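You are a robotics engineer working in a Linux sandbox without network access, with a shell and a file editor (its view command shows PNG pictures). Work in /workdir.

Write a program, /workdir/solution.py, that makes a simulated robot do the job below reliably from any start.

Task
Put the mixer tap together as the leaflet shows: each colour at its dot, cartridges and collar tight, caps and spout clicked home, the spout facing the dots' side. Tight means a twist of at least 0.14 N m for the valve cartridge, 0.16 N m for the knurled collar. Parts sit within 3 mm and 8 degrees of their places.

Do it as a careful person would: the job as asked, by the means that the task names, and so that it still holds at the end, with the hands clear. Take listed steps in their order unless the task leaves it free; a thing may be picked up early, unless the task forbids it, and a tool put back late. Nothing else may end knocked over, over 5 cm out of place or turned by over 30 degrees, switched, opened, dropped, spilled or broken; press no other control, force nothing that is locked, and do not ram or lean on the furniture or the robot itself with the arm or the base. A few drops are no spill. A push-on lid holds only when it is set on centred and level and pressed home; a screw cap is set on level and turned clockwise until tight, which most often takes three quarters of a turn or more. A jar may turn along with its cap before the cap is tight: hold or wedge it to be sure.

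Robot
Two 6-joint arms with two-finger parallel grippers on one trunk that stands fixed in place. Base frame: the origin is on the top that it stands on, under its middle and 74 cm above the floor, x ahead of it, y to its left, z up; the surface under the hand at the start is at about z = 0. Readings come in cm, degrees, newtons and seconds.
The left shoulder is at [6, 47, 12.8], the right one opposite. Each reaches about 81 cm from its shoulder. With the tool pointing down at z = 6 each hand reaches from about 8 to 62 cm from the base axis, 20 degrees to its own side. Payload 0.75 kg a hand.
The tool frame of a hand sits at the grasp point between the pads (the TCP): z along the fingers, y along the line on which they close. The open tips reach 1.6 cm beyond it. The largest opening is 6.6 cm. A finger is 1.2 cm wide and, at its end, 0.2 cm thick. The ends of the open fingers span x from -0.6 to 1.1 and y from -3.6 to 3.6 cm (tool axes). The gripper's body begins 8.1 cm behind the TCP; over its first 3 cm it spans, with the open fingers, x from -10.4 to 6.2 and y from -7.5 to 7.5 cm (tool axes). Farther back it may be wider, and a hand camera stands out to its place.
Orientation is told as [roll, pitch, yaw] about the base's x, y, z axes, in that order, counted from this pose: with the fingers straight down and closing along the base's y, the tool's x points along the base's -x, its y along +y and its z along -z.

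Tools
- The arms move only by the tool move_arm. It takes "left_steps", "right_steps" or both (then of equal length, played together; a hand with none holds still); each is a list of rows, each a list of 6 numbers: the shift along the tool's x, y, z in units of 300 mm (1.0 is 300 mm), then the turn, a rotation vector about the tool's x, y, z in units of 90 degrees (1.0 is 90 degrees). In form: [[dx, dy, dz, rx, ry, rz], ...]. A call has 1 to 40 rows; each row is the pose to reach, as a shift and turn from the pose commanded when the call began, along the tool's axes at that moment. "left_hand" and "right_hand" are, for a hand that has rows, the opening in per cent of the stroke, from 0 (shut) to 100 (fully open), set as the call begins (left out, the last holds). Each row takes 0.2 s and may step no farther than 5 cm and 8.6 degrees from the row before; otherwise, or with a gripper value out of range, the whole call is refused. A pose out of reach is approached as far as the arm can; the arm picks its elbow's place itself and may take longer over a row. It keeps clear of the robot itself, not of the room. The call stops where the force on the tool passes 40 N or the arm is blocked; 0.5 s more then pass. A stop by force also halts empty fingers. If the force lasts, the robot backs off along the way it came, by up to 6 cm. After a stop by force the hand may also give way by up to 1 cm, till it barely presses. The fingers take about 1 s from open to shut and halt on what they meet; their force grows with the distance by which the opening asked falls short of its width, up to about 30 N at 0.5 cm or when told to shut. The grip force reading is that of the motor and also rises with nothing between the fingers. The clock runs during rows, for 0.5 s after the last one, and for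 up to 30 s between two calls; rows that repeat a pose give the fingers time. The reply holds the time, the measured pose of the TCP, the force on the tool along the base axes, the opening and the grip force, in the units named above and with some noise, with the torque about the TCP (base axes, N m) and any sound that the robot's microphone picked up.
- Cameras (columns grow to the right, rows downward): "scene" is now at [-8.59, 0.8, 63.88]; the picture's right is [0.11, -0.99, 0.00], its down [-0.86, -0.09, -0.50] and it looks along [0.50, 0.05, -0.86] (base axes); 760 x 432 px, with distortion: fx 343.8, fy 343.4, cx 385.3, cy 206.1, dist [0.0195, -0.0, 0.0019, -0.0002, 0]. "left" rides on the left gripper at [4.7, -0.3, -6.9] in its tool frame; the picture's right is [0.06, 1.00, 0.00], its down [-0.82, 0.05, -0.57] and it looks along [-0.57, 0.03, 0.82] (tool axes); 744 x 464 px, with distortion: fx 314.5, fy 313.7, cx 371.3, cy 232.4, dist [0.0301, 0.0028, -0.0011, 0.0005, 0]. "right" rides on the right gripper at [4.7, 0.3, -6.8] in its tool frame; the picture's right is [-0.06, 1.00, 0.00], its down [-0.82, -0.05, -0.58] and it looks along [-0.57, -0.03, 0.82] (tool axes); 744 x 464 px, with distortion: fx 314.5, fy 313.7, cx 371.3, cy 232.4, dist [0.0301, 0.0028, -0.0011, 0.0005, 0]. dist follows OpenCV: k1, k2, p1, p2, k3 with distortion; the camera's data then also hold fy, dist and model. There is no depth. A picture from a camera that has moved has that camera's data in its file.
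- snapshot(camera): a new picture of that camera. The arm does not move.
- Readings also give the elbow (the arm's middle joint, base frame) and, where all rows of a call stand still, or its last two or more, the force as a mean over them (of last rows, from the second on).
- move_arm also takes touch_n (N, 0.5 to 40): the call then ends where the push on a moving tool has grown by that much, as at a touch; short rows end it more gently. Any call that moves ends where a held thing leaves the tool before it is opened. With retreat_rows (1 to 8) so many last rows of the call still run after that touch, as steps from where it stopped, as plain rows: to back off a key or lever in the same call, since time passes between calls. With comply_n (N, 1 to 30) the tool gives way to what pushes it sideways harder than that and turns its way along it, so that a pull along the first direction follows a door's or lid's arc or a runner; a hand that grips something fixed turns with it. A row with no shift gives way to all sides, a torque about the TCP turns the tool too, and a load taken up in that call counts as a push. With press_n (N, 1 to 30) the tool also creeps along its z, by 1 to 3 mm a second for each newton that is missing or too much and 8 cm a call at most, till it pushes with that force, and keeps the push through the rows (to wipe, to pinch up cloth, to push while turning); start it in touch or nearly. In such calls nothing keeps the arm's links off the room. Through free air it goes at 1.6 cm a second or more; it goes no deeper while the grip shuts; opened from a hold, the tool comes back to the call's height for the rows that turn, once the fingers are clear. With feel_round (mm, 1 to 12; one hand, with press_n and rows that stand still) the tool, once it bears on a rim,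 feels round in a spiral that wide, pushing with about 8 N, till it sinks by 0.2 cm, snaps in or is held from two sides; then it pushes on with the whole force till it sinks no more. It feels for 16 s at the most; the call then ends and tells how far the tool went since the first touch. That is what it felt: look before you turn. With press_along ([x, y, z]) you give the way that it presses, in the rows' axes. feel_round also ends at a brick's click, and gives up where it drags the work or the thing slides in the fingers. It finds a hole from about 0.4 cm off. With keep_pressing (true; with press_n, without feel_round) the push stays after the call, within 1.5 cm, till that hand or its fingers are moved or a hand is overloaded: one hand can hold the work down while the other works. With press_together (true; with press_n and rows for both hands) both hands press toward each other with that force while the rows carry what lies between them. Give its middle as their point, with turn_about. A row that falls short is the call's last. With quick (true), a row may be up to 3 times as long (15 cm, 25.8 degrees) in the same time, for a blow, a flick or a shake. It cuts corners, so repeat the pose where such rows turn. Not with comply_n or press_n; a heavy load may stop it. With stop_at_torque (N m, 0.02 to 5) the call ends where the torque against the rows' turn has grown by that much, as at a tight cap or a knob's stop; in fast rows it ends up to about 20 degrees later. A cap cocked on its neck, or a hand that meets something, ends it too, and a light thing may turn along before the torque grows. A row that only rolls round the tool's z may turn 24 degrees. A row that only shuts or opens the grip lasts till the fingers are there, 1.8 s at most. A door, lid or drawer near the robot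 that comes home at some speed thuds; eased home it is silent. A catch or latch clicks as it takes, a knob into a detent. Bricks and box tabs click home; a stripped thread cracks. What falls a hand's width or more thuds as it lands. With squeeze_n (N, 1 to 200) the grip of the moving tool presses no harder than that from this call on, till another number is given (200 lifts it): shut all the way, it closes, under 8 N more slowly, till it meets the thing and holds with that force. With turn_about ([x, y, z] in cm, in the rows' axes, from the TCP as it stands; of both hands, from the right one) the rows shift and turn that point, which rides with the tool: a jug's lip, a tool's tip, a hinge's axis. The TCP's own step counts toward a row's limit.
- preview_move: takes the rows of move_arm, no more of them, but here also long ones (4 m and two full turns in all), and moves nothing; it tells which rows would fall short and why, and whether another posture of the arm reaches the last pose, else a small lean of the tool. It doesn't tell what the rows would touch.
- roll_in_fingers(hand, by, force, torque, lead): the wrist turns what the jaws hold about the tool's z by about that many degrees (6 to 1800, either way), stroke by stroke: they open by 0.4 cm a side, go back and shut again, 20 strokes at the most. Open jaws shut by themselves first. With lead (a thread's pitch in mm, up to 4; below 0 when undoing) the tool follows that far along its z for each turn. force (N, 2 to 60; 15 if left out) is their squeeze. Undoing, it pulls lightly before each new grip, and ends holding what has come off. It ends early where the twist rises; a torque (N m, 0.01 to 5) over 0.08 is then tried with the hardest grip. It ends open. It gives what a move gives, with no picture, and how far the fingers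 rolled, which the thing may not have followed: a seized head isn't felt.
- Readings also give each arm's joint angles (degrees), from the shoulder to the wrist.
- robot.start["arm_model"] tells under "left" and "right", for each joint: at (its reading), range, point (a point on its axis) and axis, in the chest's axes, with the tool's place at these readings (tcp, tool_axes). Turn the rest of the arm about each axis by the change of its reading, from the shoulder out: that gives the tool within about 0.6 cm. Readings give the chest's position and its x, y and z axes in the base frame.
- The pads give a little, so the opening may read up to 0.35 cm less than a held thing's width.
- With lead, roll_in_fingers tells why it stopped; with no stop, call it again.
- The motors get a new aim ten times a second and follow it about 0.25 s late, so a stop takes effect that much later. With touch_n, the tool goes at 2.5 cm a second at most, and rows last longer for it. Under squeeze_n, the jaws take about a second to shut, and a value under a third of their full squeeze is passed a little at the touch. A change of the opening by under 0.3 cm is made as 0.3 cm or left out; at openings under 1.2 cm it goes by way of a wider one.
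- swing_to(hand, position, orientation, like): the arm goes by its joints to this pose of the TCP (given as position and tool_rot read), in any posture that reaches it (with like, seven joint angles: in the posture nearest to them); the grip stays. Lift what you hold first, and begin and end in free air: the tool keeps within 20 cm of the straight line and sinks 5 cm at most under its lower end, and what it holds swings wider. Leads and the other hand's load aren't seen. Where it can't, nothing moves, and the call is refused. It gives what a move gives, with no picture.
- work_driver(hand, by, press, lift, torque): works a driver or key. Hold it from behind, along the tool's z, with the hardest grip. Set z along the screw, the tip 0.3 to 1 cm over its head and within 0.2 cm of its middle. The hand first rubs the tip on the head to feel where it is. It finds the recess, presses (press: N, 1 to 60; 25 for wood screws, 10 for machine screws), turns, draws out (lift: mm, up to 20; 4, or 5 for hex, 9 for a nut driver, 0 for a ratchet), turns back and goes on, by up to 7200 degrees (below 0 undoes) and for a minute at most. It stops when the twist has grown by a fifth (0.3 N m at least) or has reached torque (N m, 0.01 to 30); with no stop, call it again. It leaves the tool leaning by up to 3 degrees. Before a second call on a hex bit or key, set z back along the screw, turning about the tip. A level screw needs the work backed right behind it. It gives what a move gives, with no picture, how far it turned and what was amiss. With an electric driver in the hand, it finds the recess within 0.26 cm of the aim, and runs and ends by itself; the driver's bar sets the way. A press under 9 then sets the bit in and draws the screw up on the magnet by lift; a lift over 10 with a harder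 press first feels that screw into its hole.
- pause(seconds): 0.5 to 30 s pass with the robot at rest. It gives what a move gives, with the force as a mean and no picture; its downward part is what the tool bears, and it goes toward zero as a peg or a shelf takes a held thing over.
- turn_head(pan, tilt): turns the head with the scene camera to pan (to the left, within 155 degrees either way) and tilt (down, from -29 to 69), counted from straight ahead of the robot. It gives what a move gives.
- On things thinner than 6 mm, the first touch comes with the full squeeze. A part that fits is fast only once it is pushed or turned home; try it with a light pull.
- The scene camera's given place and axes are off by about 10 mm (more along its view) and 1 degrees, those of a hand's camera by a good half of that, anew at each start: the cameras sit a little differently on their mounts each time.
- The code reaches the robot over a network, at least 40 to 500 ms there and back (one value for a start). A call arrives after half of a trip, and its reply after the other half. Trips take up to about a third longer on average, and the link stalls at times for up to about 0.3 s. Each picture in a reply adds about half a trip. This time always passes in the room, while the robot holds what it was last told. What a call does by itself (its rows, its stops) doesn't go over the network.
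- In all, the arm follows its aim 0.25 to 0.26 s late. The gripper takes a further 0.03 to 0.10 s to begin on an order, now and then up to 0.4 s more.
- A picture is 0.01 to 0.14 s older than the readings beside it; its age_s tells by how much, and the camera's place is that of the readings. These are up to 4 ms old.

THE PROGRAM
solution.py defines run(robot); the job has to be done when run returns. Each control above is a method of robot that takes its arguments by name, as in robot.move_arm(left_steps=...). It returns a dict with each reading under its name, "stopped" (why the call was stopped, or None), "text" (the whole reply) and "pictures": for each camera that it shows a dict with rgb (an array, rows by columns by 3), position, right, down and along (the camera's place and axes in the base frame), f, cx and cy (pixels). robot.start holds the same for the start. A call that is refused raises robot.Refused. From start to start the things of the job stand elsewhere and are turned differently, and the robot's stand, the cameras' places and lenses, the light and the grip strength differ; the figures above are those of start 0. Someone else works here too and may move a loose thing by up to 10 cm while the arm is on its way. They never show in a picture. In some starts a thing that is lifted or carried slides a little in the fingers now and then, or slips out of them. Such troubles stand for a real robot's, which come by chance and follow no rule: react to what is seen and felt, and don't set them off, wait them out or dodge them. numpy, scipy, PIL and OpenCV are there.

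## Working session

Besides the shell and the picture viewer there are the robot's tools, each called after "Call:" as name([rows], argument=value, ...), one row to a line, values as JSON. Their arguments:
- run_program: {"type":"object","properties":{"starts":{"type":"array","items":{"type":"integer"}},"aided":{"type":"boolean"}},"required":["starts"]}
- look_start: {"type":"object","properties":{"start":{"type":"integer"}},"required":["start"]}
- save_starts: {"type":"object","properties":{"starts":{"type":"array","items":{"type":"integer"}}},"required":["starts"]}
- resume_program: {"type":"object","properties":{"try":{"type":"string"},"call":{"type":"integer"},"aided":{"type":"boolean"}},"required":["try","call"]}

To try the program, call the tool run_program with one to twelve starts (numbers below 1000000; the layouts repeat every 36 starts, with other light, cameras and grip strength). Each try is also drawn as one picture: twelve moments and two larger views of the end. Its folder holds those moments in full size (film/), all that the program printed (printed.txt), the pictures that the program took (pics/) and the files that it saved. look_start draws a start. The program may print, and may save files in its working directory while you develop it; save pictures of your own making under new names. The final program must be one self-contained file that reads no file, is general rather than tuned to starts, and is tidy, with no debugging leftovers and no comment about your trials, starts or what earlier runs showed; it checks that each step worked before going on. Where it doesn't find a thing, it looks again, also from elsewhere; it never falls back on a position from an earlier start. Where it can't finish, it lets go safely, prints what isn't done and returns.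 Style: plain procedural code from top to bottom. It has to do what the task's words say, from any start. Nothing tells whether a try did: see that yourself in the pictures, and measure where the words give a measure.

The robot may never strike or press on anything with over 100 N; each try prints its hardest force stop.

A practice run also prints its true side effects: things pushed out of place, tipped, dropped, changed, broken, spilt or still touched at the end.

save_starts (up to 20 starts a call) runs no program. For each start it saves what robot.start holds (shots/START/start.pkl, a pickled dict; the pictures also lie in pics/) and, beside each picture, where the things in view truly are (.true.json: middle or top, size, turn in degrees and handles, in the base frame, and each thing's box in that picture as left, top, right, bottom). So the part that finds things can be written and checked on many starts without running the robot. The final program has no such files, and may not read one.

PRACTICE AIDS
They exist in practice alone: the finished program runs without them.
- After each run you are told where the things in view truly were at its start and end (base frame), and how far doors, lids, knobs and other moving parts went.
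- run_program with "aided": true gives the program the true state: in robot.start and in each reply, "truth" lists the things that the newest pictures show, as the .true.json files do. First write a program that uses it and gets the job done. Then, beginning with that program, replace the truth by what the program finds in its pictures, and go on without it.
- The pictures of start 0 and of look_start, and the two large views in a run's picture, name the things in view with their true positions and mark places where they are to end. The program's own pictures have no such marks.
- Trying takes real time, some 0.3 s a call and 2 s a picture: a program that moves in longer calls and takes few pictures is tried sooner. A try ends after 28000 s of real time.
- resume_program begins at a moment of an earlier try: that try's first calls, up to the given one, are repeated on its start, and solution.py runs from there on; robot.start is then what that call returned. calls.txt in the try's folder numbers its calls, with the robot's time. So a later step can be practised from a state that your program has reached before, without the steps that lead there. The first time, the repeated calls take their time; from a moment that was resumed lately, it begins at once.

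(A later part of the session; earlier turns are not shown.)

```bash
cd /workdir; wc -l src/*.py exp/dbg.py; cat src/f_job.py
```

```text
  120 src/a_base.py
  182 src/b_calib.py
  182 src/c_shapes.py
  212 src/d_find.py
  147 src/e_move.py
  263 src/e_plan.py
  495 src/f_job.py
   52 exp/dbg.py
 1653 total


# ---------------------------------------------------------------- the job

PARKED = (24, 8, 22, 0, 0)
LOOKOUTS = [PARKED, (33, 20, 20, -30, 15), (44, 15, 23, 0, -5), (42, 40, 22, 10, -10), (44, 60, 21, -10, 0),
            (38, 68, 20, -40, -10), (38, 55, 20, -100, -10), (32, 30, 20, -120, 0), (30, 45, 21, -50, 25),
            (28, 40, 20, 50, -25), (36, 64, 20, 65, 10), (27, 62, 20, 150, 0), (36, 10, 20, 150, -10)]
WAYPOINTS = [(40, 55, 17, 0, 0), (36, 25, 19, 0, 0)]
WORKING_HEADING, HOVER, LIFT, ENTRY, RELAY_COST = 45, 5.0, 3.0, 1.4, 4.0

# For each part: the fingertips' height over its foot, its width there and the squeeze; then the heights of its foot
# as it passes each rim of what it goes onto, as it is let go, and at home.
PARTS = {name: dict(zip(('tip', 'width', 'squeeze', 'rims', 'release', 'home'), values)) for name, values in {
    'seat seal': (0.42, 1.8, 5, [6.4], 6.15, 4.4),
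    'red cartridge': (1.35, 2.7, 20, [6.4], 5.75, 5.7), 'blue cartridge': (1.35, 2.7, 20, [6.4], 5.75, 5.7),
    'base ring': (0.27, 4.6, 10, [11.0, 7.6, 6.4], 4.6, 4.4), 'shroud': (2.0, 4.0, 26, [11.0, 8.0, 6.4], 5.4, 5.2),
    'handle': (0.9, 2.2, 26, [11.0], 8.75, 8.6),
    'red cap': (0.3, 1.8, 28, [11.0], 10.45, 10.4), 'blue cap': (0.3, 1.8, 28, [11.0], 10.45, 10.4),
    'strainer': (0.42, 2.5, 8, [7.4], 7.15, 4.4), 'bush': (0.9, 2.5, 15, [7.4], 6.65, 5.2),
    'spout seal': (0.32, 2.5, 2.5, [7.4], 7.4, 6.6), 'collar': (0.6, 4.4, 15, [7.4], 6.75, 6.7),
    'spout': (0, 1.8, 30, [7.8], 5.6, 5.4)}.items()}
DROOP = frame(p=2.6 * UP) @ frame(turn(1, 5)) @ frame(p=-2.6 * UP)  # how the loose spout leans in the collar
SLIPS = np.stack(np.meshgrid(np.arange(-10, 11), [0], np.arange(-10, 11), indexing='ij'), -1)[:, 0] / 10
PECKS = 0.075 * np.sqrt(np.arange(22))[:, None] * turn(2, 137.5 * np.arange(22))[..., 0]  # a spiral of places to try
LEAFLET = [('seat seal', 'red'), ('seat seal', 'blue'), ('red cartridge', 'red'), ('blue cartridge', 'blue'),
           ('base ring', 'red'), ('base ring', 'blue'), ('shroud', 'red'), ('shroud', 'blue'),
           ('handle', 'red'), ('handle', 'blue'), ('red cap', 'red'), ('blue cap', 'blue'),
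           ('strainer', 'middle'), ('bush', 'middle'), ('spout seal', 'middle'), ('collar', 'middle'), ('spout', 'middle')]


def begin(robot):
    for hand in SIDE:
        mount = np.linalg.inv(read_tool(hand, robot.start)) @ stated_pose(robot.start['pictures'][hand])
        ARM[hand] = {'base': np.eye(4), 'offset': np.zeros(6), 'tips': frame(p=[0.38, 0, 1.6]),
                     'stated mount': mount, 'mount': mount, 'load': None}
        take_readings(hand, robot.start)
        anchor(robot, hand)
        follow(robot, hand, sweep(ARM[hand]['q'], aloft(hand, *PARKED)))


def tour(hand):
    """Joint angles from which a hand's camera sees the whole table: the lookouts, and halfway to each."""
    corners = np.array([aloft(hand, *lookout) for lookout in LOOKOUTS + [PARKED]])
    return np.stack([(corners[:-1] + corners[1:]) / 2, corners[1:]], 1).reshape(-1, 6)


def survey(robot):
    """Find the tap and its parts in pictures by both hands; if something is missing, again from twice as many places."""
    for step in (2, 1):
        views = []
        for hand in SIDE:
            for q in tour(hand)[step - 1::step]:
                follow(robot, hand, sweep(ARM[hand]['q'], q))
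                views.append(look(robot, hand))
        WORLD.clear()
        calibrate(views)
        find_tap(views)
        if 'tap' in WORLD:
            find_rack(views)
            WORLD['things'] = find_things(views, [name for name, _ in LEAFLET])
            note('survey', len(WORLD['things']), [(t['name'], '%.2f' % t['score']) for t in WORLD['things'][-4:]], DEBUG['tap'][0], DEBUG['rack'])  # DEBUG
            if len(WORLD['things']) == len(LEAFLET):
                break


def travel(robot, hand, goal):
    """Go through free air to the joint angles, with the other arm parked."""
    for other in SIDE:
        if other != hand and np.abs(ARM[other]['q'] - aloft(other, *PARKED)).max() > 3:
            go(robot, other, aloft(other, *PARKED), anyhow=True)
    return go(robot, hand, goal)


def go(robot, hand, goal, anyhow=False):
    arm, load = ARM[hand], ARM[hand]['load']
    if arm['adrift']:
        anchor(robot, hand)
    points = carry(load['held'], filling(SHAPES[load['name']], 0.8)) if load else np.zeros((0, 3))
    corners, free = route(hand, goal, arm['width'], obstacles(load), points)
    note('  route', hand, len(corners), 'lack %.1f gap %.1f' % DEBUG['lack'], np.array([tips(hand, q)[2, 3] for q in corners]))  # DEBUG
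    if not free and not anyhow:
        return False
    for corner in corners:
        if np.abs(corner - arm['q']).max() > 0.8 and not follow(robot, hand, sweep(arm['q'], corner)):
            return False
    return True


def measure_seats(robot):
    """Where each arm finds each boss that it can work on, seen from close by and turned as it will work there."""
    WORLD['seats'] = {}
    for hand in SIDE:
        for boss, y in sorted(WORLD['bosses'].items(), key=lambda item: SIDE[hand] * item[1]):
            seat, heading = WORLD['tap'] @ frame(p=[0, y, 0]), heading_of(WORLD['tap']) + SIDE[hand] * WORKING_HEADING
            frames = tip_frame(seat[:3, 3] + [[0, 0, 11.5], [0, 0, 9]], heading) @ frame(p=[[0, 0, 0], [0, 0, 0]])
            frames[0] = frames[0] @ frame(p=[0, 3.5 * SIDE[hand], 0])
            if np.isfinite(strain(hand, np.r_[frames, shifted(frames[1:], 2.5 * UP)]).max()):
                views = []
                for T in frames:
                    travel(robot, hand, joints_for(hand, T))
                    views.append(look(robot, hand))
                    log('seat', views[-1], boss=boss)  # DEBUG
                pose, score = fit(SHAPES[boss + ' boss'], seat, views, sliding(0.9) + [[0, 0, 0.5, 0, 0, 0]], 0.12, rounds=4)
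                note('seat', hand, boss, (pose - seat)[:3, 3], '%.2f' % score)  # DEBUG
                if score > 0.15:
                    WORLD['seats'][hand, boss] = pose


def locate(thing, view, reach):
    """Measure a thing from close by. Returns whether it is still there, and lies much as it did."""
    name, upright = thing['name'], thing['pose'][2, 2] > 0.7
    shape, typical = SHAPES[name], TYPICAL_LIKENESS[name]
    turns = 8 * reach * (name in ('handle', 'spout') or not upright)
    spans = np.array(sliding(reach, turns), float)
    if name == 'spout':
        spans[:2, :3] = thing['pose'][:3, :2].T * [[0.3 * reach], [reach]] * [1, 1, 0]
    pose, score = fit(shape, thing['pose'], [view], spans, 0.12, rounds=3)
    note('  locate', (pose - thing['pose'])[:3, 3], '%.2f' % score)  # DEBUG
    log('locate', view, name=name, pose=pose)  # DEBUG
    if score < 0.9 * typical and name != 'spout' and pose[2, 3] < 4:
        other, better = recognise(name, middle_of(name, pose) * [1, 1, 0], [view], 2)
        if better > max(1.2 * score, 0.75 * typical):
            note('  lies otherwise', (other - thing['pose'])[:3, 3], '%.2f' % better)  # DEBUG
            thing.update(pose=other, lost=False)
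            return False
    thing['lost'] = score < (0.3 if thing.get('sought') else 0.5) * typical
    if not thing['lost']:
        thing['pose'] = pose
    return not thing['lost']


def likeness_in_hand(robot, hand):
    """How well a new picture shows the load at each shift along the pads."""
    load, view = ARM[hand]['load'], look(robot, hand)
    scores = likeness(SHAPES[load['name']], tips(hand) @ shifted(load['gripped'], SLIPS.reshape(-1, 3)), [view], (), 0.15)
    log('held', view, name=load['name'], pose=tips(hand) @ load['gripped'])  # DEBUG
    return np.maximum(scores / max(scores.max(), 0.25) - 0.3, 0).reshape(SLIPS.shape[:2])


def check_load(robot, hand):
    """Measure how far the load has slid in the fingers, by how it looks now and how it looked when it was gripped.
    Returns how well the two agree."""
    load = ARM[hand]['load']
    match = cv2.filter2D(likeness_in_hand(robot, hand), -1, load['first look'], borderType=cv2.BORDER_CONSTANT)
    slip = SLIPS.reshape(-1, 3)[((match + 0.3) * np.exp(-np.abs(SLIPS) @ [0.3, 0, 0.1])).argmax()]
    note('  in hand', slip, '%.2f' % (match.max() / (1e-9 + (load['first look'] ** 2).sum())), 'w', ARM[hand]['width'], truth_of(robot, hand, load, False))  # DEBUG
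    load['held'] = shifted(load['gripped'], slip)
    return match.max() / (1e-9 + (load['first look'] ** 2).sum())


def sight_spigot(robot, hand, seat):
    """Measure with the other hand's camera how the held spout's spigot hangs over the collar. Returns whether both are seen."""
    load, watcher, views = ARM[hand]['load'], next(other for other in SIDE if other != hand), []
    resting, collar = load['pose'], shifted(seat, (PARTS['collar']['home'] - 0.5) * UP)
    load['pose'] = tips(hand) @ load['held']
    jaws(robot, watcher, FULL_OPENING)
    for q in viewpoints(watcher, seat[:3, 3] + 8.6 * UP):
        if go(robot, watcher, q):
            views.append(look(robot, watcher))
    pose, load['pose'] = load['pose'], resting
    if not views:
        return False
    hanging = moved(SHAPES['spigot'], frame(p=-arch(75)))
    top = fit(hanging, pose @ frame(p=arch(75)), views, np.diag([0, 0, 1.6, 10, 10, 0])[2:5], 0.2, rounds=1)[0]
    spigot, score = fit(SHAPES['spigot'], top @ frame(p=-arch(75)), views, np.diag([0.3, 0.3, 0.3, 2.4, 2.4, 0])[:5], 0.15, rounds=4)
    seen, also = fit(SHAPES['collar'], collar, views, sliding(0.8) + [[0, 0, 0.4, 0, 0, 0]], 0.12, moved(SHAPES['spigot'], spigot), 4)
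    note('  spigot', (spigot - pose)[:3, 3], 'tilt', np.degrees(spigot[:2, 2]), '%.2f' % score, 'collar', (seen - collar)[:3, 3], '%.2f' % also, 'w', ARM[hand]['width'])  # DEBUG
    for view in views:  # DEBUG
        log('watch', view, name='spigot', pose=spigot)  # DEBUG
        log('watch', view, name='collar', pose=seen)  # DEBUG
    load['held'] = np.linalg.inv(tips(hand)) @ shifted(spigot, (collar - seen)[:3, 3])
    return min(score, also) > 0.12


def grasp(robot, thing, move):
    """Go to the thing and close the fingers on it. Returns whether they hold it."""
    hand, grip, squeeze = move['hand'], move['grip'], PARTS[thing['name']]['squeeze']
    thing['pose'], ARM[hand]['grip'] = thing['pose'] @ move['turn'], grip
    jaws(robot, hand, grip['opening'])
    if not travel(robot, hand, joints_for(hand, backed(thing['pose'] @ grip['T'], HOVER))):
        return False
    for reach, back in ((1.5, 2.2), (0.4, 0.7)):
        if not locate(thing, look(robot, hand), reach):
            return False
        if not settle(robot, hand, backed(thing['pose'] @ grip['T'], back), 0.1 * back + 0.03):
            return False
    if not lower(robot, hand, thing['pose'] @ grip['T']):
        return False
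    note('  at', (np.linalg.inv(thing['pose'] @ grip['T']) @ tips(hand))[:3, 3])  # DEBUG
    jaws(robot, hand, 0, squeeze)
    note('  shut', ARM[hand]['width'])  # DEBUG
    if not -0.5 - 0.9 * (thing['name'] == 'spout seal') < ARM[hand]['width'] - grip['width'] < 0.3:
        return False
    held = np.linalg.inv(tips(hand)) @ thing['pose']
    held[1, 3] -= (held @ grip['T'])[1, 3]
    thing.update(held=held, gripped=held, width=ARM[hand]['width'], failed=[], sought=False)
    ARM[hand]['load'] = thing
    thing['first look'] = likeness_in_hand(robot, hand)
    return True


def let_go(robot, hand, back):
    """Open the fingers a little and draw back along them."""
    ARM[hand]['load'], grip = None, ARM[hand]['grip']
    relax(robot, hand)
    jaws(robot, hand, max(ARM[hand]['width'] + 0.6, min(grip['width'] + 0.9, grip['opening'])))
    slide(robot, hand, backed(tips(hand), back))


def set_down(robot, hand, place):
    load = ARM[hand]['load']
    if travel(robot, hand, joints_for(hand, shifted(place, LIFT * UP) @ np.linalg.inv(load['held']))):
        check_load(robot, hand)
        if settle(robot, hand, shifted(place, (0.7 + 2.3 * (load['name'] == 'spout')) * UP) @ np.linalg.inv(load['held']), 0.12):
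            lower(robot, hand, place @ np.linalg.inv(load['held']))
    if ARM[hand]['load']:
        load['pose'] = place
    let_go(robot, hand, HOVER)


def press_home(robot, hand):
    """Push straight down, step by step, till it clicks."""
    arm, start, drift = ARM[hand], tips(hand), np.zeros(3)
    for depth in np.arange(0.5, 4.2, 0.4):
        if clicked() or arm['force'][2] > 30:
            break
        q = joints_for(hand, shifted(start, -depth * UP - drift))
        drive(robot, hand, [q + leads(hand, q)[0]] * 2)
        drift += (tips(hand) - start)[:3, 3] * [0.7, 0.7, 0]
        note('  press', '%.1f' % depth, (tips(hand) - start)[:3, 3], arm['force'], arm['torque'])  # DEBUG
    relax(robot, hand)


def work_down(robot, hand, seat):
    """Lower the load onto a boss, feeling for the way past each rim. Returns whether it got down to where it is let go."""
    load = ARM[hand]['load']
    part = PARTS[load['name']]

    def at(height, offset=0):
        return shifted(seat, height * UP + offset) @ np.linalg.inv(load['held'])
    release = part['release'] + max(part['tip'] - (at(0) - seat)[2, 3], 0)
    seat = inject(seat, load)  # DEBUG
    for rim in part['rims']:
        depth = max(rim - 0.55, release)
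        for attempt, offset in enumerate(PECKS):
            if attempt or rim == part['rims'][0]:
                if not slide(robot, hand, at(rim + 1.2)):
                    return False
                if load['name'] == 'spout':
                    if not sight_spigot(robot, hand, seat):
                        return False
                else:
                    check_load(robot, hand)
            if not settle(robot, hand, at(rim + 0.35, offset), 0.05):
                return False
            above = (tips(hand) - at(rim + 0.35, offset))[:3, 3]  # DEBUG
            passed = lower(robot, hand, at(depth, offset))
            note('  down %.2f' % depth, offset[:2], above, (tips(hand) - at(depth, offset))[:3, 3], ARM[hand]['force'], *DEBUG['shorts'])  # DEBUG
            if passed:
                break
        else:
            return False
        seat = shifted(seat, (tips(hand) - at(depth))[:3, 3] * [1, 1, 0])
    if depth > release:
        lower(robot, hand, at(release))
        note('  down', (tips(hand) - at(release))[:3, 3], ARM[hand]['force'], *DEBUG['shorts'])  # DEBUG
    if ARM[hand]['load'] and load['name'] != 'spout':
        note('  last look')  # DEBUG
        check_load(robot, hand)
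    return ARM[hand]['load'] is load


def insert(robot, hand, boss, angle):
    """Bring the load down onto its boss and let it go there. If it won't go down, lift it off again."""
    load = ARM[hand]['load']
    part, seat = PARTS[load['name']], WORLD['seats'].get((hand, boss), WORLD['tap']) @ yawed(angle)
    entry = shifted(seat, (part['rims'][0] + ENTRY) * UP) @ np.linalg.inv(load['held'])
    if not travel(robot, hand, joints_for(hand, entry)):
        return False
    if not work_down(robot, hand, seat):
        slide(robot, hand, shifted(tips(hand), (entry - tips(hand))[2, 3] * UP))
        return False
    let_go(robot, hand, max(part['rims'][0] + ENTRY - part['release'], 3))
    load['pose'] = shifted(seat, part['home'] * UP)
    log('placed', look(robot, hand), name=load['name'], pose=load['pose'], boss=boss)  # DEBUG
    note('  placed', truth_of(robot, hand, load, False))  # DEBUG
    return True


def over(hand, thing, height):
    """The fingertips' frame, pointing straight down, at a height over the foot of a thing."""
    return tip_frame(thing['pose'][:3, 3] + height * UP, heading_of(tips(hand)) + 180)


def tamp(robot, hand, seal):
    """Push a seal down flat in its bore with the fingertips."""
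    top = over(hand, seal, 0.75)
    jaws(robot, hand, 1.85 * (seal['name'] == 'spout seal'), 10)
    if settle(robot, hand, backed(top, 1.8), 0.06):
        lower(robot, hand, top)
        note('  tamp', (tips(hand) - top)[:3, 3], ARM[hand]['force'], ARM[hand]['width'], *DEBUG['shorts'])  # DEBUG
    slide(robot, hand, backed(top, 4.5))
    jaws(robot, hand, 3.5)


def in_place(robot, hand, thing, boss):
    """Whether pictures from two sides show a thing at home, not caught higher up, and not gone."""
    name, part, views = thing['name'], PARTS[thing['name']], [look(robot, hand)]
    slide(robot, hand, tips(hand) @ yawed(-80 * SIDE[hand]))
    views.append(look(robot, hand))
    others = [s for other in WORLD['things'] if other.get('fitted') for s in moved(SHAPES[other['name']], other['pose'])]
    others += moved(SHAPES[boss + ' boss'], WORLD['seats'][hand, boss])
    rise = 0.15 if part['release'] > part['home'] + 0.5 else 1.5
    spans = sliding(0.3 + rise / 3, 8 * (name == 'handle')) + [[0, 0, rise + 0.15, 0, 0, 0]]
    pose, score = fit(SHAPES[name], shifted(thing['pose'], rise * UP), views, spans, 0.15, others)
    note('  in place', (pose - thing['pose'])[:3, 3], '%.2f' % score, truth_of(robot, hand, thing, False))  # DEBUG
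    for view in views:  # DEBUG
        log('in place', view, name=name, pose=thing['pose'], boss=boss, others=others)  # DEBUG
    return True


def click_cap(robot, hand, cap):
    """Press a cap home with the tips of the shut fingers. Returns whether it has clicked."""
    if not clicked():
        top = over(hand, cap, 1.2)
        jaws(robot, hand, 0, 10)
        if settle(robot, hand, backed(top, 0.5), 0.08) and slide(robot, hand, top, 0.3):
            press_home(robot, hand)
        slide(robot, hand, backed(top, 2.5))
    log('pressed', look(robot, hand), name=cap['name'], pose=cap['pose'])  # DEBUG
    note('  placed', truth_of(robot, hand, cap, False))  # DEBUG
    return clicked()


def tighten(robot, hand, thing, boss):
    """Screw a thing down by quarter turns of the wrist, till the twist shows in two grips running that it is tight."""
    arm, seat, part = ARM[hand], WORLD['seats'][hand, boss], PARTS[thing['name']]
    heading = heading_of(seat) + SIDE[hand] * 90 + 45
    hold = tip_frame(seat[:3, 3] + 6.9 * UP, heading) @ frame(p=arm['tips'][:3, 3] * [1, 1, 0])
    roll, turned, tight = np.eye(6)[5] * SIDE[hand], 0, 0
    jaws(robot, hand, part['width'] + 0.9)
    travel(robot, hand, joints_for(hand, backed(hold, 3.5)))
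    settle(robot, hand, backed(hold, 2), 0.1)
    twists = []  # DEBUG
    while turned < 1800 and tight < 2:
        settle(robot, hand, hold, 0.15)
        jaws(robot, hand, 0, 19 if thing['name'] == 'collar' else 25)
        twists.append('w%.2f z%.2f' % (arm['width'], tips(hand)[2, 3] - hold[2, 3]))  # DEBUG
        start, step = arm['command'], 90 if turned < 900 else 15 if tight else 30
        for angle in range(step, 91, step):
            drive(robot, hand, [start + angle * roll] * 2)
            turned, twist = turned + step, arm['torque'][2]
            twists.append('%.2f' % twist)  # DEBUG
            if twist >= 0.25:
                break
        tight = (tight + 1) * (twist >= 0.25)
        drive(robot, hand, [arm['command'] - 15 * max(twist - 0.05, 0) * roll])
        jaws(robot, hand, part['width'] + 0.8)
        drive(robot, hand, [start])
    slide(robot, hand, backed(tips(hand), 4.5))
    thing['pose'] = shifted(thing['pose'], -0.5 * (tight == 2) * UP)
    note('  screwed', turned, ' '.join(twists))  # DEBUG
    log('screwed', look(robot, hand), name=thing['name'], pose=thing['pose'], boss=boss)  # DEBUG
    note('  placed', truth_of(robot, hand, thing, False))  # DEBUG
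    return tight == 2 and turned > 500


def finish_spout(robot, spout):
    """Turn the spout toward the dots, in as many grips as that takes, and then click it home."""
    def askew():
        return wrap(heading_of(WORLD['tap']) + 180 - heading_of(spout['pose']))
    spout['pose'] = spout['pose'] @ DROOP
    for _ in range(8):
        move = plan_swivel(spout, askew())
        if move is None:
            break
        hand, last, home = move['hand'], move['angle'] == askew(), False
        note('swivel', hand, '%.0f of %.0f' % (move['angle'], askew()), 'cost %.1f' % move['cost'], describe(spout['pose'] @ move['grip']['T']))  # DEBUG
        if grasp(robot, spout, move):
            ARM[hand]['load'], angle = None, askew() if last else move['angle']
            axis = WORLD['seats'].get((hand, 'middle'), WORLD['tap'])
            turns = axis @ yawed(np.linspace(0, angle, int(abs(angle) / 2.5) + 2)) @ np.linalg.inv(axis)
            start = tips(hand)  # DEBUG
            follow(robot, hand, joints_for(hand, turns @ tips(hand)))
            note('  turned %.1f' % angle, (tips(hand) - turns[-1] @ start)[:3, 3], ARM[hand]['force'])  # DEBUG
            spout['pose'] = turns[-1] @ spout['pose']
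            if last and abs(angle) < 5:
                settle(robot, hand, spout['pose'] @ np.linalg.inv(DROOP) @ np.linalg.inv(spout['pose']) @ tips(hand), 0.1)
                spy(robot, hand, 'straight', spout)  # DEBUG
                press_home(robot, hand)
                home = clicked()
                spout['pose'] = spout['pose'] @ np.linalg.inv(DROOP) if home else spout['pose']
        elif spout['lost']:
            break
        let_go(robot, hand, HOVER)
        found = locate(spout, look(robot, hand), 0.8)
        spy(robot, hand, 'released', spout)  # DEBUG
        note('  placed', truth_of(robot, hand, spout, False), 'askew %.1f' % askew())  # DEBUG
        if home:
            return found and clicked() and abs(askew()) < 7
    return False


def search(robot, thing):
    """Look for a thing that is no longer where it was, first round that place, then everywhere."""
    others = [other for other in WORLD['things'] if other is not thing]
    spot, views = thing['pose'][:3, 3] * [1, 1, 0], []

    def off_sight(choice):
        camera = flange(choice[0], choice[1]) @ ARM[choice[0]]['mount']
        sight = spot - camera[:3, 3]
        return length(sight) * (3 - 2 * sight @ camera[:3, 2] / length(sight))
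    choices = sorted([(hand, q) for hand in SIDE for q in tour(hand)], key=off_sight)
    for group, radius in ((choices[:6], 14), (choices[6:14], 25), (choices[14::2], 200)):
        for hand, q in sorted(group, key=lambda choice: (choice[0], choice[1][5])):
            travel(robot, hand, q)
            views.append(look(robot, hand))
            log('search', views[-1], name=thing['name'], pose=thing['pose'])  # DEBUG
        found = find_things(views, [thing['name']], others, length(TABLE - spot) < radius)
        if found:
            note('  found again', (found[0]['pose'] - thing['pose'])[:3, 3])  # DEBUG
            thing.update(pose=found[0]['pose'], lost=False, sought=True)
            return True
    return False


def secure(robot, hand, thing, boss):
    """Finish the fitting of a thing that has been let go on its boss. Returns whether it then sits as it should."""
    name = thing['name']
    if name == 'spout':
        return finish_spout(robot, thing)
    if 'cap' in name:
        return click_cap(robot, hand, thing)
    if 'cartridge' in name or name == 'collar':
        return tighten(robot, hand, thing, boss)
    if 'seal' in name:
        tamp(robot, hand, thing)
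    return in_place(robot, hand, thing, boss)


def install(robot, name, boss):
    """Fetch a part, by way of other places on the table if need be, and fit it. Returns whether that worked."""
    loose = [thing for thing in WORLD['things'] if thing['name'] == name and not thing.get('fitted')]
    if not loose:
        loose = [{'name': name, 'pose': WORLD['tap'], 'lost': True}]
        WORLD['things'] += loose
    thing = max(loose, key=lambda thing: (np.linalg.inv(WORLD['tap']) @ thing['pose'])[1, 3] * WORLD['bosses'][boss])
    SOUNDS.clear()
    for _ in range(14):
        if thing.get('lost') and not search(robot, thing):
            return False
        move = plan(thing, boss)
        if move is None:
            return False
        hand = move['hand']
        note(name, boss, hand, thing['pose'][:2, 3], 'cost %.1f' % move['cost'], describe(thing['pose'] @ move['turn'] @ move['grip']['T']), 'w', move['grip']['width'], '' if move['place'] is None else ('relay', move['place'][:3, 3]))  # DEBUG
        if not grasp(robot, thing, move):
            note('  FAILED', tips(hand)[:3, 3], truth_of(robot, hand, thing))  # DEBUG
            if not thing.get('lost'):
                thing['failed'] = thing.get('failed', []) + [(hand, thing['pose'] @ move['grip']['T'])]
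                let_go(robot, hand, 3)
            continue
        spy(robot, hand, 'gripped')  # DEBUG
        if name == 'spout':  # it is heavy: till it has been measured, reckon that it hangs lower
            thing['held'] = thing['held'] @ frame(p=-UP)
        lifted = slide(robot, hand, shifted(tips(hand), (LIFT + 1.7 * (name == 'spout')) * UP))
        spy(robot, hand, 'lifted')  # DEBUG
        if lifted and move['place'] is None and insert(robot, hand, boss, move['angle']):
            thing['fitted'] = secure(robot, hand, thing, boss)
            if thing['fitted'] or name == 'spout':
                return thing['fitted']
        if ARM[hand]['load']:
            set_down(robot, hand, thing['pose'] if move['place'] is None else move['place'])
    return False


def run(robot):
    begin(robot)
    survey(robot)
    furnish()
    measure_seats(robot)
    checkpoint(robot, 0)  # DEBUG
    work(robot, 0)  # DEBUG


def work(robot, first):
    for step, (name, boss) in list(enumerate(LEAFLET))[first:]:
        if not install(robot, name, boss):
            print('Not done, from this step on:', name, 'at the', boss, 'boss')
            checkpoint(robot, 99)  # DEBUG
            break
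        checkpoint(robot, step + 1)  # DEBUG
    for hand in SIDE:
        go(robot, hand, aloft(hand, *PARKED), anyhow=True)
```

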